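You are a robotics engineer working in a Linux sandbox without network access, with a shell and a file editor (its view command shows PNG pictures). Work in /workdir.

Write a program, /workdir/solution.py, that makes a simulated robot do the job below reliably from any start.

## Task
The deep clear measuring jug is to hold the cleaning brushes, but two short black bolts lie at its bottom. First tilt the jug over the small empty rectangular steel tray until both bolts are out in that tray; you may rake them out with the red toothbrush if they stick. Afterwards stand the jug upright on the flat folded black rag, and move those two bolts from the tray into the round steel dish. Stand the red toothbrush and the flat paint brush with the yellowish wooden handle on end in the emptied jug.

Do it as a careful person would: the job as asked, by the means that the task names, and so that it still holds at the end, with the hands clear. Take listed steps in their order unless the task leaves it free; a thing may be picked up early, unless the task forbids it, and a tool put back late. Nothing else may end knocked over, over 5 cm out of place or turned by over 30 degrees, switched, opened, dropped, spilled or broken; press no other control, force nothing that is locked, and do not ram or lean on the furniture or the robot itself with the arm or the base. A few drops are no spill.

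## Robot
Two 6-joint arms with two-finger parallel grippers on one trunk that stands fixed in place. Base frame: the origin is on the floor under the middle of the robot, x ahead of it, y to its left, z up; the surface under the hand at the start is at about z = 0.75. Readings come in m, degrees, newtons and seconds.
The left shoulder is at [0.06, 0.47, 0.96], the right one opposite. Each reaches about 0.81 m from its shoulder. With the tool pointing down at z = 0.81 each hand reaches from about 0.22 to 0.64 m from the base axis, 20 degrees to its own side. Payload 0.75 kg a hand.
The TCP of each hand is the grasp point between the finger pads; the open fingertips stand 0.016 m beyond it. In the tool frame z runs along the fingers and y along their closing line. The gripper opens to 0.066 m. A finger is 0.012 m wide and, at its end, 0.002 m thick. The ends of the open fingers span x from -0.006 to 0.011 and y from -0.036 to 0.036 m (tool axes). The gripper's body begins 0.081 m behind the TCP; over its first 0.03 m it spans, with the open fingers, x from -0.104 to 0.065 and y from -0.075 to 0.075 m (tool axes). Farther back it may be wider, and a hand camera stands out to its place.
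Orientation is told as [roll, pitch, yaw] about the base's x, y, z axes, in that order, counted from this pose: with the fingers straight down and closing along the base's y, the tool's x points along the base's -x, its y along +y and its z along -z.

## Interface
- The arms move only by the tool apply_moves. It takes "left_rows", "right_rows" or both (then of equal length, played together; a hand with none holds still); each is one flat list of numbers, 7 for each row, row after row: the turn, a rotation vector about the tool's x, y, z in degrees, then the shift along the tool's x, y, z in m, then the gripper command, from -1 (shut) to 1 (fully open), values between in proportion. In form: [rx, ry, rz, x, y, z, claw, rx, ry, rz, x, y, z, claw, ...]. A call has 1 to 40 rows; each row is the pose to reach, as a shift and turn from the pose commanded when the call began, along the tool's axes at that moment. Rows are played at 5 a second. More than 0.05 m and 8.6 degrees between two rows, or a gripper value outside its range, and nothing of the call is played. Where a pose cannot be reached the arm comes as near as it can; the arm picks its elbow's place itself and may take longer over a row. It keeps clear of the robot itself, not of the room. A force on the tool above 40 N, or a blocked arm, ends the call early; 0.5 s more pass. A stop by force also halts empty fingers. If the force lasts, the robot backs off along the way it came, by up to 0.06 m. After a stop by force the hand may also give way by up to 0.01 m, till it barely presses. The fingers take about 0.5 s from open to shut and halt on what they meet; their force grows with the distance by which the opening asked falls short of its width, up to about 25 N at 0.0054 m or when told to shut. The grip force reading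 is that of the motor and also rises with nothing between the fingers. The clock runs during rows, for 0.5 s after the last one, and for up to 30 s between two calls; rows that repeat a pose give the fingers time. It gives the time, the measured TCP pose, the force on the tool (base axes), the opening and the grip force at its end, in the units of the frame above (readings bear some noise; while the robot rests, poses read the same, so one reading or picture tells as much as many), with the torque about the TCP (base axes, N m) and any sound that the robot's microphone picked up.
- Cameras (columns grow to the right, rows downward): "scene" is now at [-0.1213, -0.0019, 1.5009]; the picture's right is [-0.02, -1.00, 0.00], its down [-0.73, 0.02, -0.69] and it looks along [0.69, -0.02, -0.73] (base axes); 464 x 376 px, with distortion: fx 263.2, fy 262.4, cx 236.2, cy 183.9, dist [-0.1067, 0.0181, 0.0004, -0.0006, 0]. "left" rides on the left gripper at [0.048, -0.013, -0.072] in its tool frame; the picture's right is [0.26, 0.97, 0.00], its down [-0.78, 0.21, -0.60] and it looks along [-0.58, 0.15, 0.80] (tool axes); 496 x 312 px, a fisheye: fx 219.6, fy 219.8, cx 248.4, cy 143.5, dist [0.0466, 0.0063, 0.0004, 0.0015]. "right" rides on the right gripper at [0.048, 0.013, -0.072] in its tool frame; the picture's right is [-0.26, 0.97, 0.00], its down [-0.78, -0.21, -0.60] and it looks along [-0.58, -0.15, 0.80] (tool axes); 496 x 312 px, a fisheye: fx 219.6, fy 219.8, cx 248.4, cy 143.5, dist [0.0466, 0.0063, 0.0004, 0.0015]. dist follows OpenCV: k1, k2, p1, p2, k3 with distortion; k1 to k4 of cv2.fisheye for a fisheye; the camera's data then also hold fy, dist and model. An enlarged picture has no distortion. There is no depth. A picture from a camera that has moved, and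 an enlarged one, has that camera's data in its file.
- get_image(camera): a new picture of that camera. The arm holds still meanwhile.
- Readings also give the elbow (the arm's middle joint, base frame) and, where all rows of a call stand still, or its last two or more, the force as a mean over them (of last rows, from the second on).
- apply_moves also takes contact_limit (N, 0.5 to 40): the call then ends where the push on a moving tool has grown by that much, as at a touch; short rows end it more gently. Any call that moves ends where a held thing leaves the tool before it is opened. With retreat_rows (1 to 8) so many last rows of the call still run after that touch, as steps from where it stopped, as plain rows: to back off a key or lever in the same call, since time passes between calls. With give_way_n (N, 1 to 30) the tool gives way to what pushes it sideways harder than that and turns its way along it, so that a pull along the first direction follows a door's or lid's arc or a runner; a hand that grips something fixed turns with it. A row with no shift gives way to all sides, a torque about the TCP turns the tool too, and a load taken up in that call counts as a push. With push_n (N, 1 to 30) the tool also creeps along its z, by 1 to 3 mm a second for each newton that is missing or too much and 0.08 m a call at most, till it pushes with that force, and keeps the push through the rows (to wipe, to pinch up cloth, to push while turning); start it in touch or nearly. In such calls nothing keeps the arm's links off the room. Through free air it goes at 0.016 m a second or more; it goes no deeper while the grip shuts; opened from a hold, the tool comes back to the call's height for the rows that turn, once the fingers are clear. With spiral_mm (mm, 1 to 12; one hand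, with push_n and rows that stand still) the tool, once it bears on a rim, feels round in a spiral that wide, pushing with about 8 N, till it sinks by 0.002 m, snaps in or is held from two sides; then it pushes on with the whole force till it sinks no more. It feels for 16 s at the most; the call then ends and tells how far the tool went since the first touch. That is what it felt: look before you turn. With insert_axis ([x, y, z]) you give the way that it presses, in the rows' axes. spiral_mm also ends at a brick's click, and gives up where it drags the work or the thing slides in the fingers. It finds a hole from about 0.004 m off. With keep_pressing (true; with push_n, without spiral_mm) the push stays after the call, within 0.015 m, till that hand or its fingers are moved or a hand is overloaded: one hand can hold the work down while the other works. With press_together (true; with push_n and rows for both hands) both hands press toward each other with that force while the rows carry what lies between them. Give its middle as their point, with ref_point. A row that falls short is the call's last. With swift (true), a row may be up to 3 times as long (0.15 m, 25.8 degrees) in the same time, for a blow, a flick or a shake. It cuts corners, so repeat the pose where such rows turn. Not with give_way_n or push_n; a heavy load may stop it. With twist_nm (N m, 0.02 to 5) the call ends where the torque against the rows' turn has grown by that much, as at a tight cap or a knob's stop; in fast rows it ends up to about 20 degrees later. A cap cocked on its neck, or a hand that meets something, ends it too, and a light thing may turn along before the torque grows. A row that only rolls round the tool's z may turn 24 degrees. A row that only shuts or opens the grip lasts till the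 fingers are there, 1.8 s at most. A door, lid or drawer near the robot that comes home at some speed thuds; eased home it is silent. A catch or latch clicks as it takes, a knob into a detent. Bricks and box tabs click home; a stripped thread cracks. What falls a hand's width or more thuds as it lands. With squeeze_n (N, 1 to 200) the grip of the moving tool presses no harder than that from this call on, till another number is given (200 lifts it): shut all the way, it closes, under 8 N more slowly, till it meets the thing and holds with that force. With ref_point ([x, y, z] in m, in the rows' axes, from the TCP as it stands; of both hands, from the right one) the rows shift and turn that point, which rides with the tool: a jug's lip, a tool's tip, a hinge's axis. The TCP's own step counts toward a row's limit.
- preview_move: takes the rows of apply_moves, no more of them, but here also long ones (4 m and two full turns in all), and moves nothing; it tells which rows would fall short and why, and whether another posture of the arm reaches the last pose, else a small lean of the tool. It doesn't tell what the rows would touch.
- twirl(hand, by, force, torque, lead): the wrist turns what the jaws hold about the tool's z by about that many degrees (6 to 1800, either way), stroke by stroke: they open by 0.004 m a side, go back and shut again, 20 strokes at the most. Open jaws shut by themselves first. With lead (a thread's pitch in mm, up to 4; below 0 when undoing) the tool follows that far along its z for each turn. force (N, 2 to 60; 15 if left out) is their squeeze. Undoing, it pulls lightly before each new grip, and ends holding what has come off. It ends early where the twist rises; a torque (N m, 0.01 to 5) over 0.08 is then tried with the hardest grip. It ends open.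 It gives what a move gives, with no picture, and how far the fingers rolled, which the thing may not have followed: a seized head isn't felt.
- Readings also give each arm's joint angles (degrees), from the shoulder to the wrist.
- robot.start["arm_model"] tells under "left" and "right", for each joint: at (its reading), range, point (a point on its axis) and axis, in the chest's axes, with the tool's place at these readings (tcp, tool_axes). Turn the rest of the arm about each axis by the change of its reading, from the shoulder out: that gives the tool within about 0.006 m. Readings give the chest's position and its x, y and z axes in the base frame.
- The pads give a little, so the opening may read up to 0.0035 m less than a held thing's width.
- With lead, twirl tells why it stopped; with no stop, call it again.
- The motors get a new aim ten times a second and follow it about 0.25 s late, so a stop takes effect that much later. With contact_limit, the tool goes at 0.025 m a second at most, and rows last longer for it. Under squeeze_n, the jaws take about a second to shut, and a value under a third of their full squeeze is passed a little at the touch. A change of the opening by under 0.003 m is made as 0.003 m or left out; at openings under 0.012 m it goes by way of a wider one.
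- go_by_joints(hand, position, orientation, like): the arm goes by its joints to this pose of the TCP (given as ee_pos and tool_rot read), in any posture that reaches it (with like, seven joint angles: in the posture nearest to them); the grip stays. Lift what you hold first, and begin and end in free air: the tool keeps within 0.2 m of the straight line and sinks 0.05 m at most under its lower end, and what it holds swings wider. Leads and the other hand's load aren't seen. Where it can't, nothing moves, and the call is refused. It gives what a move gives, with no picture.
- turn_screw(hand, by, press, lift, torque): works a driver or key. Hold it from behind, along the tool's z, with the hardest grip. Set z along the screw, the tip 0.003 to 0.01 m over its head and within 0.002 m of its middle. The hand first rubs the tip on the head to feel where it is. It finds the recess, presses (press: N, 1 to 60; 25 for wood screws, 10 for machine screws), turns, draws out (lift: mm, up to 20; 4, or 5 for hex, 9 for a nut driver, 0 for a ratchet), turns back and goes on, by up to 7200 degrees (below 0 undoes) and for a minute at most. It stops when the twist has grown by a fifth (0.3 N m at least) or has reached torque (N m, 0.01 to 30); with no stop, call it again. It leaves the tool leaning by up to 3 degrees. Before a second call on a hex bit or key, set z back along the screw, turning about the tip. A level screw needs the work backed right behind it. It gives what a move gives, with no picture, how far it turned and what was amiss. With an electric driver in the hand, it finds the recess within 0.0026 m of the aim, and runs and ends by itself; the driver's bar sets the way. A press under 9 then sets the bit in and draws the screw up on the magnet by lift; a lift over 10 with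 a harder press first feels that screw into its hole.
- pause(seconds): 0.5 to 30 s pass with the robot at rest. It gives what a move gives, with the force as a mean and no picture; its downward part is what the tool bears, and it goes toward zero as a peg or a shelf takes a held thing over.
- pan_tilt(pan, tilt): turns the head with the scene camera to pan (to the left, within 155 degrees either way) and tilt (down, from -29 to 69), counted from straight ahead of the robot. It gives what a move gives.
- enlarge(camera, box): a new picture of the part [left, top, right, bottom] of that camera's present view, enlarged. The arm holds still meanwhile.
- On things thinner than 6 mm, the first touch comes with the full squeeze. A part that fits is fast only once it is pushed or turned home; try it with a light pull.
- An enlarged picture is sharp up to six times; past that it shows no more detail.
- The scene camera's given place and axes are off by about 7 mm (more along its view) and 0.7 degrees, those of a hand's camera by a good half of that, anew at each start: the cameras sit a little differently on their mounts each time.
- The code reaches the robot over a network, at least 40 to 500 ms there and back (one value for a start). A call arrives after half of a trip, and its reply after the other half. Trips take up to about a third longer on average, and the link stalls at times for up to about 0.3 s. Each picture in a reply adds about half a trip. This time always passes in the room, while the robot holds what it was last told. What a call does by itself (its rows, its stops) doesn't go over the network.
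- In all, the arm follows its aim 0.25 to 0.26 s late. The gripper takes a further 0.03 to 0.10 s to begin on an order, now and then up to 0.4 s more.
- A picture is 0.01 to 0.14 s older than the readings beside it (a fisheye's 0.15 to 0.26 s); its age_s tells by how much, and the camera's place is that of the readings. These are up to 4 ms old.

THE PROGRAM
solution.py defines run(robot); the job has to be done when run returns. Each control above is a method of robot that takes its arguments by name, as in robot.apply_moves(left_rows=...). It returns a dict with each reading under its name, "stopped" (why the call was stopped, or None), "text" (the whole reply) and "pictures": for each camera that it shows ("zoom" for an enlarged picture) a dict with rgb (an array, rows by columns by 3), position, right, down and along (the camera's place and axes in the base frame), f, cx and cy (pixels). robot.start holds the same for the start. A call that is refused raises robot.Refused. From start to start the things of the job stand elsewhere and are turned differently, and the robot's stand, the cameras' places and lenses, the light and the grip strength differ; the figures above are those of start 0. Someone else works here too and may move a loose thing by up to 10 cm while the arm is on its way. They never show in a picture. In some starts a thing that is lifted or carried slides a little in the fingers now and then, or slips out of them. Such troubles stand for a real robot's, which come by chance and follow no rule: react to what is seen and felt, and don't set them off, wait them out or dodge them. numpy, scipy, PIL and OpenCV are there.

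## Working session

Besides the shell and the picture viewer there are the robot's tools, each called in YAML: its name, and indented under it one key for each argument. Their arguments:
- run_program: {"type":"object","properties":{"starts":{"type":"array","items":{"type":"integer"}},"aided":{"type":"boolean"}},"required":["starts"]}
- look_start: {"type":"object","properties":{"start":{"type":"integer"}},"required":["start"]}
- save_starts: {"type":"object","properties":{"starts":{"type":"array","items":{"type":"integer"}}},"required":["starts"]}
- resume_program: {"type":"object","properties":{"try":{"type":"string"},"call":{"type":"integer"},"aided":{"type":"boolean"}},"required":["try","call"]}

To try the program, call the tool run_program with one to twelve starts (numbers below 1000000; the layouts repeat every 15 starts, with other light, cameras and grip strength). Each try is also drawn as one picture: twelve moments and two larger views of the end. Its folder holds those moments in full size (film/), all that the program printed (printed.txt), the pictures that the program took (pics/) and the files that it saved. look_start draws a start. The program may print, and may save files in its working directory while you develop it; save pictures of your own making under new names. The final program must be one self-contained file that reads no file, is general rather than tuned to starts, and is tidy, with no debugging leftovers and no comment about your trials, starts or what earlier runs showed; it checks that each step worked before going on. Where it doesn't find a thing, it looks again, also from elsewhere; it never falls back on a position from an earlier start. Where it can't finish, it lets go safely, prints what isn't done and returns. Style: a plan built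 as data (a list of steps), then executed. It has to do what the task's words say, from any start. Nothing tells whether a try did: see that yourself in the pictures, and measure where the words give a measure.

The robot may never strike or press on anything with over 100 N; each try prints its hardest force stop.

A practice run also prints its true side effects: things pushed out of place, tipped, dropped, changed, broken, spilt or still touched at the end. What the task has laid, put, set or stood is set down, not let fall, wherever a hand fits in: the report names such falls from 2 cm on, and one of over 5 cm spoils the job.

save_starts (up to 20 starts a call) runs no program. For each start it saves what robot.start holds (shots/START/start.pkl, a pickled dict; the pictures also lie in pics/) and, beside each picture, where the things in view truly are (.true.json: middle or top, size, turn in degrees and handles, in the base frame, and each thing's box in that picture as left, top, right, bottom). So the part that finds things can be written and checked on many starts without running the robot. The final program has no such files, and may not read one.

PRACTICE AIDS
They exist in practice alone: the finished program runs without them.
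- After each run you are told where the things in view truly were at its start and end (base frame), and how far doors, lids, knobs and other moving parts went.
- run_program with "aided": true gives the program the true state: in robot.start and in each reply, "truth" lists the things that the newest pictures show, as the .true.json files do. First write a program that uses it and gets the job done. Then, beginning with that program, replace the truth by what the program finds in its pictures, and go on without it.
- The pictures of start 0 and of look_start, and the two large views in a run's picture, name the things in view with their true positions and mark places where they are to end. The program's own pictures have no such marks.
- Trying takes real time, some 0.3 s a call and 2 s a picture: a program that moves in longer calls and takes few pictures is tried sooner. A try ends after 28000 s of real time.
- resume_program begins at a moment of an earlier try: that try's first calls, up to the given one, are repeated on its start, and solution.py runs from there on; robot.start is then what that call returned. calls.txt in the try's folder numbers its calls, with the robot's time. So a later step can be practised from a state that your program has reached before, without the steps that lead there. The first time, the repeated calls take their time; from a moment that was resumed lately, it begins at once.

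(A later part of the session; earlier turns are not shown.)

```bash
cd /workdir && cat src/30_arm.py
```

```text
# ---------------------------------------------------------------- arms

JOINTS = [0, 1, 3, 4, 5, 6]                 # the readings that belong to real joints
FULL_OPENING = 0.066
CRUISE = TABLE + 0.19                       # above this height a hand clears all things


class Linkage:
    """Kinematics of one arm: a waist, two links in a plane and a ball wrist."""

    def __init__(self, model, chest):
        point = np.array(model["point"], float)
        self.sense = float(np.sign(model["axis"][0][2]))
        self.shoulder = np.array(chest) + point[1]
        upper = point[3] - point[1]
        self.upper = np.linalg.norm(upper)
        self.fore = np.linalg.norm(point[5] - point[3])
        self.hand = np.linalg.norm(np.array(model["tcp"]) - point[5])
        outward = upper @ heading(self.sense * model["at"][0])
        self.kink = math.degrees(math.atan2(outward, upper[2])) - model["at"][1]
        self.low, self.high = np.array(model["range"], float)[JOINTS].T

    def joints_at(self, q):
        """Elbow, wrist and the pose of the tool."""
        plane = about_z(self.sense * q[0])
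        elbow = self.shoulder + self.upper * (plane @ about_y(q[1] + self.kink))[:, 2]
        fore = plane @ about_y(q[1] + q[2])
        wrist = elbow + self.fore * fore[:, 2]
        R = fore @ about_z(self.sense * q[3]) @ about_y(q[4]) @ about_z(self.sense * q[5])
        return elbow, wrist, Pose(wrist + self.hand * R[:, 2], R)

    def forward(self, q):
        return self.joints_at(q)[2]

    def place_wrist(self, wrist):
        """The first three joints; out of reach, the elbow is straight."""
        x, y, z = (wrist - self.shoulder).T
        cosine = (x * x + y * y + z * z - self.upper ** 2 - self.fore ** 2) / (2 * self.upper * self.fore)
        bend = np.arccos(np.clip(cosine, -1, 1))
        lift = np.arctan2(np.hypot(x, y), z) - np.arctan2(self.fore * np.sin(bend), self.upper + self.fore * np.cos(bend))
        return np.degrees([self.sense * np.arctan2(y, x), lift, bend]).T + [0, -self.kink, self.kink]

    def inverse(self, pose):
        """Joint angles with the wrist bent downward."""
        axes = pose.R.reshape(-1, 3, 3)
        q = self.place_wrist(pose.p.reshape(-1, 3) - self.hand * axes[..., 2])
        fore = Rotation.from_euler("ZY", np.c_[self.sense * q[:, 0], q[:, 1] + q[:, 2]], degrees=True).as_matrix()
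        M = np.swapaxes(fore, 1, 2) @ axes
        wrist = np.degrees([self.sense * np.arctan2(M[:, 1, 2], M[:, 0, 2]), np.arccos(np.clip(M[:, 2, 2], -1, 1)),
                            self.sense * np.arctan2(M[:, 2, 1], -M[:, 2, 0])])
        return np.c_[q, wrist.T].reshape(*pose.p.shape[:-1], 6)


class Arm:
    """Moves one arm in calibrated coordinates and keeps track of what it was told."""

    def __init__(self, rig, name):
        self.rig, self.name = rig, name
        self.links = Linkage(rig.reading["arm_model"][name], rig.reading["chest position"])
        self.errors = np.zeros(15)          # joint zeros, base place, camera place, camera turn
        self.rest = Pose(self.links.shoulder + [0.2, -0.16 * self.links.sense, 0.14], aim(-35 * self.links.sense))
        self.claw = 1.0
        self.way = np.array([0, 0.45, 0.45, 0, 0, 0])       # the way in which each joint last turned
        self.trim = 0.0                     # the lag of the joints beyond the usual, as last measured
        q = self.links.inverse(self.read_pose)
        self.told = self.links.forward(q + self.lead(q, self.way))

    @property
    def read_pose(self):
        reading = self.rig.reading
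        R = Rotation.from_euler("xyz", reading[self.name + "_tool_rot"], degrees=True).as_matrix()
        return Pose(reading[self.name + "_ee_pos"], R @ aim(0))

    @property
    def angles(self):
        return np.array(self.rig.reading[self.name + "_joint angles"], float)[JOINTS]

    @property
    def opening(self):
        return self.rig.reading[self.name + "_gripper_width"]

    @property
    def pose(self):
        return self.corrected(self.angles, self.read_pose, self.errors)

    def corrected(self, angles, read, errors):
        """Where the tool really is at these readings."""
        change = self.links.forward(angles + errors[:6]) @ self.links.forward(angles).inverse()
        return (change @ read).shifted(errors[6:9] * 1e-3)

    def camera_pose(self, angles, read, given, errors):
        """Where the hand camera really is, from the pose given with its picture."""
        mount = read.inverse() @ given
        mount = Pose(mount.p + errors[9:12] * 1e-3, turn(errors[12:15]) @ mount.R)
        return self.corrected(angles, read, errors) @ mount

    def solve(self, pose):
        """Joint readings at which the tool really has this pose."""
        return self.links.inverse(pose.shifted(-self.errors[6:9] * 1e-3)) - self.errors[:6]

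    def slack(self, chains):
        """Degrees left to a joint's limit or to a straight joint along chains of poses; below zero if out of reach."""
        q, links = self.solve(chains), self.links
        left = np.minimum(q - links.low, links.high - q)
        left[..., 2] = np.minimum(left[..., 2], 2 * (q[..., 2] - links.kink - 14))
        left[..., 4] = np.minimum(left[..., 4], q[..., 4] - 15)
        jumps = np.abs(np.diff(q, axis=-2)).max((-1, -2), initial=0)
        return np.where(jumps > 60, -90.0, left.min((-1, -2)))

    def angles_for(self, pose):
        q = self.solve(pose)
        if q[2] + self.errors[2] < self.links.kink + 3:
            raise Trouble(f"the {self.name} hand cannot reach {pose.p.round(2)}")
        return q

    def forearm(self, pose):
        """Points on the middle line of the forearm with the tool at this pose."""
        elbow, wrist, _ = self.links.joints_at(self.links.inverse(pose))
        return np.linspace(wrist, elbow, 12)

    def lead(self, q, way):
        """Degrees by which the order has to be ahead of the soft joints, for their load and for their friction."""
        _, wrist, tool = self.links.joints_at(q)
        lever = span((wrist + tool.p) / 2, self.links.shoulder) - 0.45
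        friction = np.array([0.11, 0.92 + 1.4 * lever, 0.35, 0.08, 0.16, 0.14])
        return [0, -1.2 - 2.8 * lever, -0.4, 0, 0, 0] + way * friction

    def play(self, orders):
        """Sends poses as rows. Raises Trouble if the robot stops on the way."""
        for first in range(0, len(orders), 40):
            part = orders[first:first + 40]
            back = self.told.inverse()
            rows = [[*turn_vector((back @ o).R), *(back @ o).p, self.claw] for o in part]
            reply = self.rig.call("apply_moves", **{self.name + "_rows": np.ravel(rows).tolist()})
            self.told = part[-1]
            if reply["stopped"]:
                self.told, self.way = self.read_pose, np.array([0, 1, 1, 0, 0, 0])
                raise Trouble(f"the {self.name} arm was stopped: {reply['stopped']}")
            if self.told.gap(self.read_pose)[0] > 0.055:
                raise Trouble(f"the {self.name} arm is held back")

    def run_through(self, orders, speed, spin):
        """Plays a chain of poses at so many m and degrees a row, with a soft start and end."""
        chain = [self.told, *orders]
        gaps = np.array([a.gap(b) for a, b in zip(chain, chain[1:])])
        marks = np.r_[0.0, np.cumsum(np.maximum(gaps[:, 0] / speed, gaps[:, 1] / spin) + 1e-6)]
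        count = int(marks[-1] + 2) if marks[-1] > 1 else 1
        steps = np.minimum(1.0, 0.5 * np.minimum(np.arange(count) + 1, count - np.arange(count)))
        rows = []
        for mark in np.cumsum(steps) * marks[-1] / steps.sum():
            k = min(np.searchsorted(marks, mark), len(chain) - 1)
            rows.append(chain[k - 1].toward(chain[k], (mark - marks[k - 1]) / (marks[k] - marks[k - 1])))
        self.play(rows + rows[-1:])

    def follow(self, poses, speed=0.012, spin=5.0):
        """Moves the tool through the poses. A joint's slack is taken up before it turns round."""
        joints, orders = [self.angles_for(pose) for pose in in_steps([self.pose, *poses])], []
        for ends in zip(joints, joints[1:]):
            self.way = np.clip(self.way + (ends[1] - ends[0]) / 0.06, -1, 1)
            orders += [self.links.forward(q + self.lead(q, self.way) + self.trim) for q in ends]
        self.run_through(orders, speed, spin)

    def nudge(self, target):
        """A short, exact move from free air: the lag that the joints show now is allowed for."""
        q = self.solve(self.pose)
        self.trim = np.clip(self.links.inverse(self.told) - q - self.lead(q, self.way), -2.5, 2.5)
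        self.follow([target])

    def settle(self, target, within=0.0015, tries=4):
        """Nudges the tool until it rests at the target."""
        for _ in range(tries):
            distance, angle = self.pose.gap(target)
            if distance < within and angle < 1.2:
                break
            self.nudge(target)

    def touch_down(self, target):
        """Lowers the tool to the target. If a surface stops it short of that, it eases off till it barely touches."""
        self.nudge(target)
        short = self.pose.p[2] - target.p[2]
        if short > 0.001:
            self.follow([self.pose.raised(0.001), target.raised(short + 0.0008)])

    def lifted(self, pose, floor, outline):
        """The pose raised until the outline is over the floor, and drawn in as far as reach demands."""
        pose = pose.raised(max(0.0, floor - pose(outline)[:, 2].min()))
        way = pose.p - self.links.hand * pose.R[:, 2] - self.links.shoulder - self.errors[6:9] * 1e-3
        room = math.sqrt(max((0.99 * (self.links.upper + self.links.fore)) ** 2 - way[2] ** 2, 0.0))
        return pose.shifted(min(0.0, room - math.hypot(*way[:2])) * heading(bearing(way)))

    def route(self, target, floor, outline):
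        """Poses that lead up over the floor, across by turning each wrist joint evenly, and down to the target."""
        links, ends = self.links, [self.lifted(pose, floor, outline) for pose in (self.pose, target)]
        start, end = (self.angles_for(pose) for pose in ends)
        first, last = links.joints_at(start)[1], links.joints_at(end)[1]
        across = []
        for share in np.linspace(0, 1, 25):
            wrist, q = first + share * (last - first), start + share * (end - start)
            for _ in range(4):
                q[:3] = links.place_wrist(wrist)
                pose = links.forward(q + self.errors[:6]).shifted(self.errors[6:9] * 1e-3)
                wrist = wrist + UP * max(0.0, floor - pose(outline)[:, 2].min())
            across.append(pose)
        return [*across, target]

    def sweep(self, route, speed, spin):
        self.trim = 0.0
        self.follow(route, speed, spin)

    def travel(self, target):
        """Takes the empty hand to the target, over all things."""
        self.sweep(self.route(target, CRUISE, hand_outline(self.opening)), 0.045, 8.0)

    def set_opening(self, width):
        last, self.claw = self.claw, float(np.clip(2 * width / FULL_OPENING - 1, -1, 1))
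        if self.claw != last:
            self.play([self.told] * 3)
```

```bash
cd /workdir && cat src/60_planning.py
```

```text
# ---------------------------------------------------------------- grasps and ways

# the tool's pose in the thing's own axes, the opening, and how far the hand comes along its fingers
Grasp = namedtuple("Grasp", "pose opening stroke cost")
Hold = namedtuple("Hold", "arm name grasp")
# for each way a thing's poses from the approach to the aim, and whether it rests there without the hand
Ways = namedtuple("Ways", "poses cost rests", defaults=[True])
HOVER = 0.045                               # a hand looks once more from this far off its aim
TIGHT, ROOMY = 0.003, 0.010                 # the least clearance, and the one beyond which more is of no use


def fingertips_at(point, axes):
    return Pose(point - axes @ TIP, axes)


def backed(pose, by):
    """A tool pose drawn back along the fingers."""
    return pose.shifted(-by * pose.R[..., 2])


def resting_grasp(point, axes, opening, cost):
    """A grasp of a flat thing, with the fingers down on what it lies on."""
    pose = fingertips_at(point, axes)
    lowest = pose(np.concatenate(hand_parts(opening)[:2]))[:, 2].min()
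    return Grasp(pose.raised(-lowest - 0.0015), opening, HOVER, cost)


def jug_grasps():
    """Grips of the handle from either side, with one finger between it and the wall."""
    for azimuth, (lean, roll, z, cost) in itertools.product((-90, 90), ((75, 0, 0.097, 0), (82, 0, 0.104, 0.1), (65, 180, 0.097, 0.4))):
        axes = aim(azimuth, lean, roll)
        yield Grasp(fingertips_at([-0.0955, 0.0, z] + 0.011 * axes[:, 2], axes), 0.031, 0.075, cost)


def brush_grasps(name):
    """Grasps near the end of the handle and, only to shift a brush, nearer to its middle."""
    for lean, sideways in itertools.product((40, 47, 30), (0, -10, 10)):
        cost = abs(lean - 40) / 50 + abs(sideways) / 15
        yield resting_grasp([BRUSHES[name][0] + 0.021, 0, 0], turn([sideways, 0, 0]) @ aim(0, lean), 0.032, cost)
    for x, lean, sideways, roll in itertools.product((-0.04, -0.015), (0, -20, 20), (0, -10, 10), (0, 180)):
        yield resting_grasp([x, 0, 0], turn([sideways, 0, 0]) @ aim(0, lean, roll), 0.03, 2 + abs(sideways) / 15)


def bolt_grasps():
    """Grasps across the bolt and, where there is no room for that, by its two ends."""
    for askew, opening, aside, cost in ((0, 0.028, 0, 0), (0, 0.02, 0, 0.3), (0, 0.024, -0.005, 0.4), (25, 0.028, 0, 0.5),
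                                        (-25, 0.028, 0, 0.5), (90, 0.036, 0, 0.6), (90, 0.042, 0.003, 0.8),
                                        (90, 0.042, -0.003, 0.8)):
        for lean, roll in itertools.product((0, -20, 20, -35, 35), (0, 180)):
            yield resting_grasp(aside * heading(askew), aim(askew, lean, roll), opening, cost + abs(lean) / 60)


GRASPS = {"jug": list(jug_grasps()), "bolt": list(bolt_grasps()), **{name: list(brush_grasps(name)) for name in BRUSHES}}


def from_above(aims, height=HOVER):
    """Ways straight down to aims, given as pairs of a pose and a cost."""
    poses, costs = zip(*aims)
    lifts = stacked([lying(0, 0, 0, z) for z in np.linspace(height, 0, int(height / 0.03) + 2)])
    return Ways(lifts @ stacked(poses)[:, None], np.array(costs))


def pouring_ways(tray, most):
    """Ways to tip the jug over its spout by so many degrees, the lip low over the tray."""
    def tipped(azimuth, tilt):
        axes = about_z(azimuth) @ about_y(tilt)
        height = np.interp(tilt, (0, 25, 60, 90, 110), (0.205, 0.18, 0.12, 0.05, 0.03))
        return Pose(tray.p - 0.055 * heading(azimuth) + height * UP - axes @ JUG_LIP, axes)

    azimuths = np.arange(0, 360, 10)
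    return Ways(stacked([stacked([tipped(a, tilt) for tilt in np.linspace(0, most, 11)]) for a in azimuths]),
                0.5 * np.abs(np.sin(np.radians(azimuths - tray.yaw))), rests=False)


def rag_ways(rag):
    """Ways to stand the jug on the middle of the rag's wide part."""
    return from_above((lying(*rag(RAG_MIDDLE)[:2], yaw, TABLE + FLOORS["rag"][1]), 0) for yaw in range(0, 360, 10))


def basin_ways(name, basin):
    """Ways to bring a bolt down to the floor of the dish or the tray; the higher ones are a last resort."""
    floor, spots = basin.p + FLOORS[name][1] * UP, [*ring(0.018, 8), (0.0, 0.0)]
    return from_above(((Pose(floor + [*spot, gap + abs(pitch) / 6000], about_z(yaw) @ about_y(pitch)), cost + abs(pitch) / 200)
                       for gap, cost in ((0.003, 0.0), (0.008, 0.3), (0.025, 2.0)) for spot in spots
                       for yaw, pitch in itertools.product(range(0, 360, 20), range(-54, 55, 6))), 0.05)


def standing(name, foot, toward, lean, facing):
    """The pose of a brush on its bristles, leaning toward one azimuth and with its upper side to another."""
    axes = turn(lean * heading(toward + 90)) @ about_z(facing) @ about_y(90)
    return Pose(foot - axes @ [BRUSHES[name][1], 0.0, BRUSH_MIDDLE], axes)


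def jug_ways(jug, name):
    """Ways to lower a brush into the jug until its bristles nearly touch the floor."""
    def aims():
        for gap, facing, turned in itertools.product((0.003, 0.012), range(0, 360, 15), range(0, 360, 45)):
            for lean, shift, cost in ((9, 0.019, 0.0), (12, 0.008, 0.3), (0, 0.02, 0.3)):
                foot = jug.p + (JUG_FLOOR + gap) * UP + shift * heading(facing + turned)
                yield standing(name, foot, facing + turned, lean, facing), cost + 40 * gap

    return from_above(aims(), JUG_HEIGHT + 0.02)


def spare_ways(name, home, room):
    """Ways to set a thing aside on the bare strip of the bench from the jug's first place to the front."""
    spots = [lying(home[0] - back, home[1] + aside, yaw) for back in (0.0, 0.05, 0.1) for aside in (0.0, -0.05, 0.05)
             for yaw in range(0, 360, 20)]
    return from_above((spot, 1 - room.clearance(spot(SOLIDS[name][::5]), 0.04) / 0.04) for spot in spots)


def bare(hold):
    return hand_outline(hold.grasp.opening)


def carried(hold):
    """The hand and what it holds, in tool axes."""
    load = SOLIDS[hold.name]
    return np.r_[bare(hold), hold.grasp.pose.inverse()(load[::len(load) // 600 + 1])]


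def comfort(arm, chains):
    """Up to one for chains of tool poses that keep the joints off their limits."""
    slack = arm.slack(chains)
    return np.where(slack > 4, np.minimum(slack, 20) / 20, -np.inf)


def freedom(arm, poses, outline, room, wanted):
    """Up to one for a chain of tool poses, reached from above, with room all round; minus infinity if less than wanted."""
    clear = ROOMY
    for pose in (*poses[::-1], poses[0].raised(0.05), poses[0].raised(0.1)):
        clear = min(clear, room.clearance(pose(outline), ROOMY), pose(HAND_CORNERS)[:, 2].min() - TABLE - 0.006)
        if clear < max(TIGHT, wanted * ROOMY):
            return -np.inf
    forearms = np.r_[arm.forearm(poses[0]), arm.forearm(poses[-1])]
    return clear / ROOMY if room.clearance(forearms, 0.06) > 0.045 else -np.inf


def legs(hold, ways, shape):
    """The tool's chains on the ways, and those of the open hand at their ends, each with the outline that moves."""
    chains = ways.poses @ hold.grasp.pose
    strokes = stacked([lying(0, 0, 0, -share * hold.grasp.stroke) for share in (1.0, 0.5, 0.0)])
    return [(chains, shape(hold))] + [(chains[:, -1:] @ strokes, bare(hold))] * ways.rests


def best_way(holds, ways, room, least=-np.inf, shape=carried):
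    """The way that suits all the holds best, and its merit; None if no way has more merit than the least."""
    moves, chosen = [(hold.arm, legs(hold, ways, shape)) for hold in holds], None
    hopes = sum(1 + np.min([comfort(arm, chains) for chains, _ in parts], 0) for arm, parts in moves) - ways.cost
    for k in np.argsort(-hopes):
        merit = hopes[k]
        if merit <= least + 0.02:
            break
        for arm, parts in moves:
            free = 1.0
            for chains, outline in parts:
                if merit + free - 1 > least:
                    free = min(free, freedom(arm, chains[k], outline, room, least - merit + 1))
            merit += free - 1
        if merit > least:
            least, chosen = merit, ways.poses[k]
    return chosen, least


def rated_holds(arms, name, ways, room, least=-np.inf, shape=carried):
    """The holds with which a thing can go one of the ways, each after its merit, the best one first."""
    rated = []
    for arm, grasp in itertools.product(arms, GRASPS[name]):
        hold = Hold(arm, name, grasp)
        way, merit = best_way([hold], ways, room, least + grasp.cost, shape)
        if way is not None:
            rated.append((merit - grasp.cost, hold))
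    return sorted(rated, key=lambda pair: -pair[0])


def best_hold(starts, ways, room):
    """Of rated holds, the one that best goes one of the ways, or None, and the merit of both parts."""
    least, chosen = 0.0, None
    for merit, hold in starts:
        way, finish = best_way([hold], ways, room, least - merit)
        if way is not None:
            least, chosen = merit + finish, hold
    return chosen, least


def best_detour(starts, finishes, spare, room):
    """Of rated holds, one with which to set a thing aside so that another can finish, and the way; or None."""
    least, chosen = -np.inf, None
    for (merit, hold), (finish, second) in itertools.product(starts[:8], finishes[:8]):
        way, between = best_way([hold, second], spare, room, max(least - merit - finish, 2.0))
        if way is not None:
            least, chosen = merit + between + finish, (hold, way)
    return chosen
```

```bash
cd /workdir && cat src/70_job.py
```

```text
# ---------------------------------------------------------------- keeping track of the things

STRAY = 0.12                                # a thing is sought this far round its last place
THINGS = ("tray", "dish", "rag", "jug", *BRUSHES)


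def surroundings(points, margin):
    """The corners of a box round the points, wider by the margin."""
    points = np.reshape(points, (-1, 3))
    low, high = points.min(0) - [margin, margin, 0], points.max(0) + [margin, margin, 0]
    return np.array(list(itertools.product(*zip(low, high))))


class Bench:
    """What is known of the things on the bench, and the ways to look at them."""

    def __init__(self, rig):
        self.rig = rig
        self.things = {}                    # the last known pose of each thing that rests on the bench
        self.bolts = {"tray": [], "dish": []}
        self.stood = {}                     # the brushes in the jug, in its axes
        self.first_sight = None

    def jug_and_brushes(self):
        jug = self.things.get("jug")
        return [("jug", jug)] + [(name, jug @ pose) for name, pose in self.stood.items()] if jug else []

    def room(self, without):
        others = [(name, pose) for name, pose in self.things.items() if name not in (without, "jug")]
        bolts = [("bolt", pose) for poses in self.bolts.values() for pose in poses]
        return Room(others + bolts + self.jug_and_brushes() * (without != "jug"))

    def views_of(self, points, arm=None):
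        return [self.rig.look(camera, points) for camera in ["scene"] + ([arm.name] if arm else [])]

    def rest_height(self, name, point):
        for below in ("tray", "dish", "rag"):
            if below != name and below in self.things and rests_on(below, self.things[below], point):
                return TABLE + FLOORS[below][1]
        return TABLE

    def spot(self, views, name, grid, z=TABLE, yaw=0.0, swing=180.0):
        """The likeliest pose of a thing within the grid, on what it would rest on there, and its rating."""
        pose = search(views, name, grid, z, yaw, swing)
        height = self.rest_height(name, pose.p)
        if height != z:
            pose = search(views, name, Grid.around(pose.p, 0.015, grid.step), height, pose.yaw, 30.0, count=1)
        return pose, rating(views, KINDS[name].probes, pose)

    def finds(self, views, name, point=None, radius=STRAY):
        """Seeks a thing round a point or on the whole bench, and notes its pose if it is there."""
        kind = KINDS[name]
        if name in BRUSHES and "jug" in self.things:
            views = [view.without(self.things["jug"](JUG_CONTENTS)) for view in views]
        pose, score = self.spot(views, name, Grid(BENCH, kind.step) if point is None else Grid.around(point, radius, kind.step))
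        if score >= kind.enough:
            self.things[name] = pose
        return score >= kind.enough

    def finds_again(self, name, arm=None):
        """Seeks a thing near its last place. Partly hidden, it only has to show that it is still there."""
        last, (model, _, step, enough) = self.things[name], KINDS[name]
        views = self.views_of(surroundings(last(model.points), 0.06), arm)
        stayed = refine(functools.partial(likeness, views, model), last, (0.003, 0.003, 0), (0, 0, 2), caution=0.005)
        staying = rating(views, model, stayed, 0.25)
        pose, score = self.spot(views, name, Grid.around(last.p, STRAY, step), last.p[2], last.yaw, 50.0)
        distance, angle = last.gap(pose)
        if score >= enough and (distance < 0.015 and angle < 15 or score > 1.25 * staying):
            self.things[name] = pose
            return True
        return staying >= 0.7 * enough or arm is not None and share_seen(views, model, last) < 0.3

    def sight(self, name, arm):
        """Looks again, also with this hand's camera, at a thing that the hand is near."""
        if not (self.finds_bolt_again(arm) if name == "bolt" else self.finds_again(name, arm)):
            raise Trouble(f"the {name} is no longer seen in its place")

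    def locate(self, *names):
        """Finds things with the hands free: near their last places, else anywhere, else with the hand cameras."""
        for name in names:
            self.rig.use(None)
            if name in self.things and self.finds_again(name) or self.finds([mosaic(self.rig.survey())], name):
                continue
            points = [self.things[name].p] if name in self.things else []
            for point in points + [[x, y, TABLE] for x in (0.32, 0.56) for y in (-0.1, -0.35, 0.2)]:
                around = surroundings(point, 0.2)
                if self.finds(self.views_of(around, self.rig.peek(around, floor=CRUISE + 0.08)), name, point, 0.18):
                    break
            else:
                raise Trouble(f"the {name} cannot be found")

    def take_stock(self, views):
        """Notes the poses of all things that the head's survey shows, and returns it as one view."""
        overview = mosaic(views)
        for name in THINGS:
            if name not in self.stood and not (name in self.things and self.finds([overview], name, self.things[name].p)):
                self.finds([overview], name)
        return overview

    def count_bolts(self, place, expected):
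        """Counts the bolts in the tray or the dish, quarter by quarter; if they are too few, also from over each quarter."""
        self.locate(place)
        pose, (outline, height) = self.things[place], FLOORS[place]
        half = np.r_[np.max(outline, 0) * 5e-4, 0.0]
        floor, found = pose.raised(height), []
        corners = np.c_[square(-1, 1, -1, 1), np.zeros(4)]
        for middles in [corners * half, *(corners[:, None] * half)]:
            arm = self.rig.peek(floor(middles))
            for middle in middles:
                grid = Grid.around(floor(middle), np.linalg.norm(half), 0.001)
                view = self.rig.look(arm.name, floor(middle + corners * (half + 0.018)))
                found += find_bolts(view, grid, floor.p[2], rests_on(place, pose, grid.points(0), 0.004))
            self.bolts[place] = [bolt.pose for bolt in sure_bolts(found)[:2]]
            if len(self.bolts[place]) >= expected:
                break
        return len(self.bolts[place])

    def finds_bolt_again(self, arm):
        """Seeks the bolt that is to be taken near its last place, keeping the sense of its axis."""
        last = self.things["bolt"]
        view = self.rig.look(arm.name, surroundings(last.p, 0.045))
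        found = sure_bolts(find_bolts(view, Grid.around(last.p, 0.03, 0.001), last.p[2]))
        found = [bolt for bolt in found if all(span(bolt.pose.p, other.p) > 0.005 for other in self.bolts["tray"])]
        if not found:
            return view.shows(last(SOLIDS["bolt"])).mean() < 0.8
        _, pose, stance = min(found, key=lambda bolt: span(bolt.pose.p, last.p))
        self.things["bolt"] = Pose(pose.p, about_z(last.yaw + (stance.tilt < 1) * wrap(2 * (pose.yaw - last.yaw)) / 2))
        return True

    def stray_bolts(self):
        """Seeks bolts on the bench: at dark spots that were not there at first, and along the way from tray to dish."""
        def outside(grid):
            return ~np.any([rests_on(name, self.things[name], grid.points(0), -0.02) for name in self.bolts], 0)

        self.locate("tray", "dish")
        grid = Grid(BENCH, 0.002)
        now, then = (dark_spots(view, grid, TABLE) for view in (mosaic(self.rig.survey()), self.first_sight))
        new = (now - cv2.dilate(then, disc(3))) * outside(grid)
        points = [at_height(grid.place(*cell), TABLE) for cell in peaks(new, 5, 20) if new[cell] > 0.2]
        tray, dish = self.things["tray"].p, self.things["dish"].p
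        for point in points + list(np.linspace(tray, dish, 6)[2:5]):
            around, grid = surroundings(point, 0.07), Grid.around(point, 0.06, 0.001)
            view = self.rig.look(self.rig.peek(around).name, around)
            found = sure_bolts(find_bolts(view, grid, self.rest_height("bolt", point), outside(grid)))
            if found:
                return [bolt.pose for bolt in found]
        return []

    def sees_standing(self, name):
        """Looks into the jug for a brush, with the head and from one or more other sides."""
        self.locate("jug")
        jug = self.things["jug"]
        around = surroundings(jug(JUG_CONTENTS), 0.01)
        views, side = self.views_of(around), bearing(jug.p - self.rig.eye("scene").p)
        for azimuth in (side - 90, side + 90, side):
            views.append(self.rig.look(self.rig.peek(around, aim(azimuth, 45)[:, 2], CRUISE + 0.02).name, around))
            pose, score = find_standing(views, name, jug)
            if score >= STANDING_ENOUGH:
                self.stood[name] = jug.inverse() @ pose
                return True
        self.stood.pop(name, None)
        return False


# ---------------------------------------------------------------- handling them

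LOW = TABLE + 0.075                         # a load is carried at this height where nothing tall is near
INLAND = 0.35                               # beyond this x, a load that slips stays on the bench


class Hands:
    """Takes, carries and sets down one thing at a time."""

    def __init__(self, rig, bench):
        self.rig, self.bench = rig, bench
        self.hold = None
        self.spare_place = None             # the far end of a bare strip of the bench

    def holding(self):
        return self.hold is not None and self.hold.arm.opening > 0.0015

    def check_hold(self):
        """Makes sure that the thing is in the fingers, and notes how it sits there."""
        arm, name, grasp = self.hold
        if not self.holding():
            raise Trouble(f"the {name} has slipped out of the fingers")
        if name == "bolt":
            return
        inverse, kind = grasp.pose.inverse(), KINDS[name]
        views = self.bench.views_of(surroundings((arm.pose @ inverse)(SOLIDS[name]), 0.02), arm)
        model = kind.probes._replace(points=inverse(kind.probes.points))
        slide, caution = (0.005, 0.008) if name == "jug" else (0.002, 0.03)
        seat = refine(functools.partial(likeness, views, model), arm.pose, (slide, 0.001, slide), (1.5, 5, 1.5), TIP, 4000, caution)
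        if rating(views, model, seat) >= kind.enough:
            self.hold = Hold(arm, name, grasp._replace(pose=grasp.pose @ seat.inverse() @ arm.pose))

    def close_on(self, hold):
        """Shuts the fingers on a thing. If a stop halts them, it eases off and lets them go on."""
        arm, name, grasp = hold
        self.hold = Hold(arm, name, grasp._replace(pose=self.bench.things[name].inverse() @ arm.pose))
        try:
            arm.set_opening(0.0)
        except Trouble:
            arm.follow([arm.pose.raised(0.001)])
            self.rig.call("pause", seconds=1.0)
        if not self.holding():
            raise Trouble(f"the fingers missed the {name}")
        if name == "bolt" and 0.0135 < arm.opening < 0.018:
            self.release()
            raise Trouble("the fingers did not get one bolt squarely")
        del self.bench.things[name]

    def lift_off(self):
        """Lifts what was grasped: first a little aside if it lies under something, then away from the bench's edge."""
        arm, name, grasp = self.hold
        outline, room, start = carried(self.hold), self.bench.room(name), arm.pose.raised(0.004)

        def clearance(poses, enough):
            return min(room.clearance(pose(outline), enough) for pose in in_steps(poses, 0.012))

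        asides = [np.zeros(3)] + [0.015 * heading(azimuth) for azimuth in range(0, 360, 30)]
        aside = max(asides, key=lambda by: clearance([start.shifted(by), start.shifted(by).raised(0.036)], 0.005))
        if aside.any():
            arm.follow([start, start.shifted(aside)], 0.005)
        top = start.shifted(aside).raised(HOVER)
        inward = max(0.0, INLAND - (top @ grasp.pose.inverse()).p[0]) * heading(0)
        ends = (top.shifted(share * inward) for share in (1.0, 0.75, 0.5, 0.25))
        free = (end for end in ends if arm.slack(stacked([top, end])) > 4 and clearance([top, end], 0.02) > 0.011)
        arm.follow([top, next(free, top)], 0.02)

    def take(self, hold):
        """Closes in on a thing, looking twice on the way, grasps it and lifts it. Gives up if it has moved."""
        arm, name, grasp = hold
        things = self.bench.things
        planned = things[name]
        self.rig.use(arm)
        arm.set_opening(grasp.opening)
        arm.travel(backed(planned @ grasp.pose, grasp.stroke))
        for share, within in ((0.8, 0.003), (0.35, 0.0015)):
            self.bench.sight(name, arm)
            distance, angle = planned.gap(things[name])
            if distance > 0.01 or angle > 15:
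                return False
            arm.settle(backed(things[name] @ grasp.pose, share * grasp.stroke), within)
        arm.touch_down(things[name] @ grasp.pose)
        self.close_on(hold)
        self.lift_off()
        self.check_hold()
        return True

    def carry(self, target):
        """Takes the laden hand to the target, low unless the jug is in the way."""
        arm, outline, tall = self.hold.arm, carried(self.hold), Room(self.bench.jug_and_brushes())
        route = arm.route(target, LOW, outline)
        if any(tall.clearance(np.r_[pose(outline), arm.forearm(pose)], 0.06) < 0.05 for pose in route):
            route = arm.route(target, CRUISE, outline)
        arm.sweep(route, 0.03, 7.0)

    def bring(self, ways_of, goal=None):
        """Carries the held thing to the start of the best way, looks again and returns the tool's poses on it."""
        for trip in range(5):
            arm, name, grasp = self.hold
            ways = ways_of()
            starts = ways.poses[:, 0] @ grasp.pose
            turns = Rotation.from_matrix(starts.R @ arm.pose.R.T).magnitude()
            moves = np.linalg.norm(starts.p - arm.pose.p, axis=1)
            ways = ways._replace(cost=ways.cost + (0.1 * turns if trip == 0 else turns + 5 * moves))
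            way = best_way([self.hold], ways, self.bench.room(name))[0]
            if way is None:
                raise Trouble(f"the hand finds no way with the {name}")
            poses = way @ grasp.pose
            distance, angle = arm.pose.gap(poses[0])
            if trip > 0 and distance < 0.035 and angle < 20:
                return poses
            self.carry(poses[0])
            self.check_hold()
            if goal:
                self.bench.sight(goal, arm)
        raise Trouble(f"the way with the {self.hold.name} keeps changing")

    def put(self, ways_of, goal=None):
        """Sets the held thing down at the end of the best way, lets go and draws back. Returns its pose."""
        poses = self.bring(ways_of, goal)
        arm, name, grasp = self.hold
        arm.settle(poses[0], 0.003)
        arm.settle(poses[-1].raised(0.012), 0.002)
        arm.touch_down(poses[-1])
        if not self.holding():
            raise Trouble(f"the {name} has slipped out of the fingers")
        pose = arm.pose @ grasp.pose.inverse()
        self.release()
        return lying(*pose.p[:2], pose.yaw, self.bench.rest_height(name, pose.p))

    def release(self):
        """Opens the fingers and draws them back."""
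        (arm, _, grasp), self.hold = self.hold, None
        arm.set_opening(grasp.opening)
        arm.follow([backed(arm.pose, grasp.stroke).raised(0.002)])

    def spare_ways(self, name):
        return spare_ways(name, self.spare_place, self.bench.room(name))

    def holds(self, name):
        """The rated holds with which a thing can be taken where it lies."""
        return rated_holds(self.rig.arms.values(), name, from_above([(self.bench.things[name], 0.0)]),
                           self.bench.room(name), shape=bare)

    def detour(self, starts, ways, least):
        """One of the rated holds, and the way to a spot from where the thing can go one of the ways; or None."""
        name = starts[0][1].name
        room = self.bench.room(name)
        return best_detour(starts, rated_holds(self.rig.arms.values(), name, ways, room, least), self.spare_ways(name), room)

    def put_aside(self, way):
        name = self.hold.name
        ways = from_above((way[-1] @ lying(0, 0, yaw, 0), abs(yaw) / 20) for yaw in (0, -10, 10, -20, 20))
        self.bench.things[name] = self.put(lambda: ways)

    def fetch(self, name, ways):
        """Takes a thing so that it can go one of the ways, if need be after moving it to a better place."""
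        may_shift = True
        for _ in range(5):
            starts = self.holds(name)
            if not starts:
                raise Trouble(f"no hand can take the {name} where it lies")
            hold, merit = best_hold(starts, ways, self.bench.room(name))
            detour = may_shift and merit < 2.3 and self.detour(starts, ways, merit - 1.0)
            if not (detour or hold):
                raise Trouble(f"no hand can take the {name} where it has to go")
            if self.take(detour[0] if detour else hold):
                if not detour:
                    return
                self.put_aside(detour[1])
                may_shift = False
        raise Trouble(f"the {name} keeps moving")

    def let_go(self):
        """Sets down what is still held, and takes both hands out of the way."""
        if self.holding():
            self.check_hold()
            name = self.hold.name
            ways = basin_ways("tray", self.bench.things["tray"]) if name == "bolt" else self.spare_ways(name)
            self.bench.things[name] = self.put(lambda: ways)
        if self.hold:
            self.release()
        self.rig.use(None)


# ---------------------------------------------------------------- the steps of the job

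class Job:
    """Each step, and the check that it has worked."""

    def __init__(self, robot):
        self.rig = Rig(robot)
        self.bench = Bench(self.rig)
        self.hands = Hands(self.rig, self.bench)
        self.things = self.bench.things
        self.pours = self.bolt_trips = 0
        self.troubled = False

    def recover(self):
        self.hands.let_go()
        self.things.pop("bolt", None)
        if self.bench.first_sight:
            self.bench.take_stock(self.rig.survey())
        self.troubled = False

    def get_bearings(self):
        self.bench.first_sight = self.bench.take_stock(self.rig.calibrate())
        self.bench.locate(*(name for name in THINGS if name not in self.things))
        self.hands.spare_place = self.things["jug"].p

    def has_bearings(self):
        return self.hands.spare_place is not None

    def pour(self):
        """Tips the jug over the tray, further each time. A bolt that has jumped out of the tray is put back instead."""
        def ways():
            return pouring_ways(self.things["tray"], most)

        strays = self.bench.stray_bolts() if self.pours else []
        if strays:
            return self.shift_bolt(strays, "tray")
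        most = min(125 + 12 * self.pours, 150)
        self.bench.locate("tray", "jug")
        self.hands.fetch("jug", ways())
        poses, arm = self.hands.bring(ways, "tray"), self.hands.hold.arm
        steep = int(10 * 85 / most) + 1
        arm.follow(list(poses[:steep]), 0.025, 6.0)
        self.pours += 1
        arm.follow(list(poses[steep:]), 0.012, 2.0)
        arm.follow(list(poses[::-1].raised(0.02)), 0.025, 7.0)
        self.hands.check_hold()
        detour = self.hands.detour([(0.0, self.hands.hold)], rag_ways(self.things["rag"]), 0.0)
        if detour:
            self.hands.put_aside(detour[1])
        self.hands.let_go()

    def bolts_are_out(self):
        return self.pours > 0 and self.bench.count_bolts("tray", 2) == 2

    def stand_jug(self):
        def ways():
            return rag_ways(self.things["rag"])

        self.hands.fetch("jug", ways())
        self.things["jug"] = self.hands.put(ways, "rag")

    def jug_is_on_rag(self):
        self.bench.locate("rag", "jug")
        return span(self.things["jug"].p, self.things["rag"](RAG_MIDDLE)) < 0.02

    def shift_bolt(self, bolts, goal):
        """Moves one of the bolts into the tray or the dish; the fingers may push the other one only if they have to."""
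        def ways():
            return basin_ways(goal, self.things[goal])

        resting = [bolt for bolt in self.bench.bolts["tray"] if bolt not in bolts]
        for bolt, others in [(one, [other for other in bolts if other is not one]) for one in bolts] + [(bolts[0], [])]:
            self.things["bolt"], self.bench.bolts["tray"] = bolt, resting + others
            if self.hands.holds("bolt"):
                break
        self.hands.fetch("bolt", ways())
        self.hands.put(ways, goal)

    def move_bolt(self):
        self.bench.locate("dish")
        self.bench.count_bolts("tray", max(1, 2 - len(self.bench.bolts["dish"])))
        bolts = self.bench.bolts["tray"] or self.bench.stray_bolts()
        if not bolts:
            raise Trouble("no bolt is left to be seen")
        self.bolt_trips += 1
        self.shift_bolt(bolts, "dish")

    def bolts_are_in_dish(self, count):
        return self.bolt_trips >= count and self.bench.count_bolts("dish", count) >= count

    def stand_brush(self, name):
        def ways():
            return jug_ways(self.things["jug"], name)

        self.bench.locate("jug", name)
        self.hands.fetch(name, ways())
        self.hands.put(ways, "jug")

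    def brush_stands(self, name):
        return name not in self.things and self.bench.sees_standing(name)

    def clear_hands(self):
        self.hands.let_go()

    def hands_are_clear(self):
        return self.hands.hold is None and all(self.rig.is_parked(arm) for arm in self.rig.arms.values())
```

```bash
cd /workdir && cat src/50_rig.py src/80_plan.py dev/dbg.py build.sh
```

```text
# ---------------------------------------------------------------- the robot as a whole

JOINT_BOX = 0.04 * np.array(list(itertools.product((-1, 1), repeat=3)))


class Rig:
    """Both arms and the three cameras, in one calibrated frame."""

    def __init__(self, robot):
        self.robot = robot
        self.reading = dict(robot.start)
        self.arms = {name: Arm(self, name) for name in HANDS}
        self.head_error = np.zeros(6)
        self.wide = {name: View(robot.start["pictures"][name]) for name in ("scene", *HANDS)}
        self.mounts = {name: self.arms[name].read_pose.inverse() @ self.wide[name].pose for name in HANDS}

    def call(self, control, **arguments):
        try:
            reply = getattr(self.robot, control)(**arguments)
        except self.robot.Refused as refusal:
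            raise Trouble(f"{control} was refused: {refusal}") from refusal
        self.reading.update(reply)
        return reply

    def picture(self, camera, box=None):
        if box is None:
            return self.call("get_image", camera=camera)["pictures"][camera]
        return self.call("enlarge", camera=camera, box=box)["pictures"]["zoom"]

    def eye(self, camera, given=None):
        """The calibrated pose of a camera."""
        if camera == "scene":
            return adjusted(given or self.wide[camera].pose, self.head_error)
        arm = self.arms[camera]
        return arm.camera_pose(arm.angles, arm.read_pose, arm.read_pose @ self.mounts[camera], arm.errors)

    def look(self, camera, points=None):
        """A calibrated view: the whole picture, or an enlargement that holds the points."""
        box = None
        if points is not None:
            box = View(self.wide[camera].picture, self.eye(camera)).box(points)
        if box and camera != "scene" and max(box[2] - box[0], box[3] - box[1]) > 280:
            box = None
        view = View(self.picture(camera, box), self.eye(camera))
        for arm in self.arms.values():
            parts = [arm.pose(part) for part in hand_parts(arm.opening)]
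            if camera == "scene":
                joints = [arm.links.shoulder, *arm.links.joints_at(arm.angles)[:2]]
                parts += [np.r_[a + JOINT_BOX, b + JOINT_BOX] for a, b in zip(joints, joints[1:])]
            for part in parts if camera == "scene" else parts[:2] * (camera == arm.name):
                view.hide(part)
        return view

    def is_parked(self, arm):
        return arm.pose.gap(arm.rest)[0] < 0.03

    def use(self, working):
        """Takes the empty hands out of the head camera's way, except for the one that is to work."""
        for arm in self.arms.values():
            if arm is not working and not self.is_parked(arm):
                arm.travel(arm.rest)

    def peek(self, points, ray=-UP, floor=CRUISE):
        """Brings a hand to where it sees the points between its open fingers, as nearly along the ray as it can."""
        sights = np.array([aim(azimuth, slant, spin) for slant in (0, 15, 30, 45) for azimuth in range(0, 360, 30)
                           for spin in range(0, 360, 20)])
        rays, options = sights[..., 2], []
        for arm in self.arms.values():
            mount = self.mounts[arm.name].p
            axes = sights @ about_y(40) @ turn([-math.copysign(9, mount[1]), 0, 0])
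            lowest = (axes @ hand_outline(FULL_OPENING)[::7].T)[:, 2].min(1)
            camera = axes @ mount
            distances = (floor - points[:, 2].mean() + camera[:, 2] - lowest) / -rays[:, 2]
            poses = Pose(points.mean(0) - distances[:, None] * rays - camera, axes)
            merits = 3 * rays @ ray + 0.3 * comfort(arm, poses[:, None]) + 0.05 * axes[:, :, 2] @ arm.pose.R[:, 2]
            options.append((merits.max(), arm, poses[merits.argmax()]))
        merit, arm, pose = max(options, key=lambda option: option[0])
        if merit == -np.inf:
            raise Trouble(f"no hand can look at {points.mean(0).round(2)}")
        self.use(arm)
        arm.set_opening(FULL_OPENING)
        arm.travel(pose)
        return arm

    def survey(self):
        """Enlarged head views that together cover the bench."""
        x0, x1, y0, y1 = BENCH
        xs, ys = (x0, 0.5, x1), np.linspace(y0, y1, 4)
        return [self.look("scene", [[x, y, TABLE] for x in xs[i:i + 2] for y in ys[j:j + 2]])
                for i in range(2) for j in range(3)]

    def calibration_shots(self, name, stations):
        arm, shots = self.arms[name], []
        sense = arm.links.sense
        for x, y, z, azimuth, lean in stations:
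            arm.travel(Pose([x, y * sense, z], aim(azimuth * sense, lean)))
            self.call("pause", seconds=0.5)
            shots.append(Shot(arm, arm.angles, arm.read_pose, View(self.picture(name))))
        self.use(None)
        return shots

    def calibrate(self):
        """Measures the errors of arms and cameras. Returns the survey in the calibrated frame."""
        self.call("pan_tilt", pan=0.0, tilt=55.0)
        self.use(None)
        self.wide["scene"] = View(self.picture("scene"))
        views, shots = self.survey(), []
        for stations in CALIBRATION_STATIONS:
            for name in HANDS:
                shots += self.calibration_shots(name, stations)
            shifts = {name: find_camera_shift([s for s in shots if s.arm.name == name], arm.opening)
                      for name, arm in self.arms.items()}
            head_error, errors, support = calibrate(views, shots, shifts)
            if all(sum(n >= 30 for n, s in zip(support, shots) if s.arm.name == name) >= 3 for name in HANDS):
                self.head_error = head_error
                for name, arm in self.arms.items():
                    arm.errors = errors[name]
                return [View(view.picture, self.eye("scene")) for view in views]
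        raise Trouble("the hand cameras do not recognise the bench")


# x, y, z, azimuth and lean of the right hand; mirrored for the left. The second set is a reserve.
CALIBRATION_STATIONS = (
    ((0.52, -0.30, 0.97, 30, 5), (0.42, -0.20, 0.97, 100, 10), (0.30, -0.05, 0.97, 20, 0),
     (0.36, -0.12, 0.98, 170, -15), (0.33, -0.22, 0.97, 60, -20)),
    ((0.45, -0.10, 0.98, 40, 0), (0.55, -0.40, 0.98, 70, 0), (0.30, -0.15, 0.97, 0, 0),
     (0.40, -0.25, 0.98, 130, 0)))


# ---------------------------------------------------------------- the plan

# what is to be achieved, the skill that does it, and the check that it holds
Step = namedtuple("Step", "words do done")
BEARINGS = Step("calibrate and find all things", Job.get_bearings, Job.has_bearings)
POUR = Step("tilt the jug until both bolts lie in the tray", Job.pour, Job.bolts_are_out)
JUG = Step("stand the jug upright on the rag", Job.stand_jug, Job.jug_is_on_rag)
BOLTS = [Step(f"move the {which} bolt into the dish", Job.move_bolt, functools.partial(Job.bolts_are_in_dish, count=count))
         for count, which in ((1, "first"), (2, "second"))]
STAND = [Step(f"stand the {name} in the jug", functools.partial(Job.stand_brush, name=name),
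              functools.partial(Job.brush_stands, name=name)) for name in BRUSHES]
CLEAR = Step("take the hands clear", Job.clear_hands, Job.hands_are_clear)
PLAN = [BEARINGS, POUR, JUG, *BOLTS, *STAND,
        JUG, BOLTS[1], *STAND,              # what has to hold at the end is checked, and mended, once more
        CLEAR]
TRIES = 5


def achieve(job, step):
    """Works on a step until its check holds or the tries are spent."""
    for tried in range(TRIES + 1):
        try:
            if job.troubled:
                job.recover()
            if step.done(job):
                return True
            if tried < TRIES:
                step.do(job)
        except Trouble as trouble:
            print(f"While trying to {step.words}: {trouble}.")
            job.troubled = True
    return False


def run(robot):
    job, achieved = Job(robot), {}
    for step in PLAN:
        possible = step in (BEARINGS, CLEAR) or job.has_bearings()
        achieved[step.words] = possible and achieve(job, step)
    undone = [words for words, done in achieved.items() if not done]
    print("Not done: " + "; ".join(undone) + "." if undone else "The job is done.")


# ---- development: tracing of the job
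def _P(p): return f"({p.p[0]:.3f},{p.p[1]:.3f},{p.p[2]:.3f} yaw {p.yaw:.0f} tilt {p.tilt:.0f})"
def _wrap(cls,name):
    f=getattr(cls,name)
    def g(self,*a,**k):
        old=_logged.tag; _logged.tag=name+''.join(' '+x for x in a if isinstance(x,str))+''.join(' '+x.name for x in a if isinstance(x,Hold))
        t=_time.process_time(); print(f'> {_logged.tag}')
        h0=getattr(self,'hold',None)
        try: r=f(self,*a,**k)
        finally: tag,_logged.tag=_logged.tag,old
        if name=='check_hold':
            d=h0.grasp.pose.inverse()@self.hold.grasp.pose
            print('   seat change mm',((d(TIP)-TIP)*1e3).round(1),'deg',turn_vector(d.R).round(1))
        if name=='count_bolts': print('   bolts',a[0],[_P(b) for b in self.bolts[a[0]]])
        if name in('finds_again','finds_bolt_again','take','sees_standing') and not r: print('   NO',tag)
        if _time.process_time()-t>8: print(f'< {tag} cpu {_time.process_time()-t:.0f}')
        return r
    setattr(cls,name,g)
for _c,_s in((Bench,'finds_again locate take_stock count_bolts finds_bolt_again stray_bolts sees_standing'),(Hands,'check_hold take bring put fetch let_go'),(Job,'recover pour stand_jug move_bolt stand_brush')):
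    for _n in _s.split(): _wrap(_c,_n)
_spot=Bench.spot
def _spot2(self,views,name,*a,**k):
    r=_spot(self,views,name,*a,**k); print('   spot',name,len(views),_P(r[0]),round(float(r[1]),2)); return r
Bench.spot=_spot2
_sure=sure_bolts
def sure_bolts(c):
    r=_sure(c); rest=[b.score for b in c if all(bolts_apart(b,o) for o in r)]
    print('   sure',[round(float(b.score),2) for b in r],'next',round(float(max(rest,default=0)),2)); return r
_fs=find_standing
def find_standing(v,name,jug):
    p,s=_fs(v,name,jug); print('   standing',name,len(v),round(float(s),2),'foot',((p([BRUSHES[name][1],0,0.0045])-jug.p)*1e3).round(),'lean',round(math.degrees(math.acos(-p.R[2,0]))),'toward',round(bearing(-p.R[:,0]))); return p,s
_look=Rig.look
def _look2(self,*a,**k):
    v=_look(self,*a,**k); _LOG[-1]['free']=np.packbits(v.free); 
    if _JOB: j=_JOB[0]; h=j.hands.hold; _LOG[-1]['things']={n:(p.p,p.R) for n,p in j.things.items()}; _LOG[-1]['hold']=h and (h.arm.name,h.name,h.grasp.pose.p,h.grasp.pose.R,h.arm.pose.p,h.arm.pose.R)
    return v
Rig.look=_look2
_JOB=[]
_init=Job.__init__
def _init2(self,robot): _init(self,robot); _JOB[:]=[self]
Job.__init__=_init2
_run=run
def run(robot):
    import traceback
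    try: _run(robot)
    except Exception: print(traceback.format_exc()); raise
    finally:
        print('END clock',_JOB[0].rig.reading['clock'],'calls',_logged.n,'pictures',len(_LOG),'cpu',round(_time.process_time())); _save()
        _out.close(); _b.print(*[l for l in open('out.txt').read().split('\n') if l.startswith(('While','Not done','The ','END'))],sep='\n')
#!/bin/bash
# build.sh            -> final file;  build.sh extra.py ... -> with development hooks
cd /workdir
if [ $# -eq 0 ]; then cat src/*.py > solution.py; else cat src/*.py dev/hook.py "$@" > solution.py; fi
cat src/*.py > dev/sol.py
python3 -m py_compile solution.py
```

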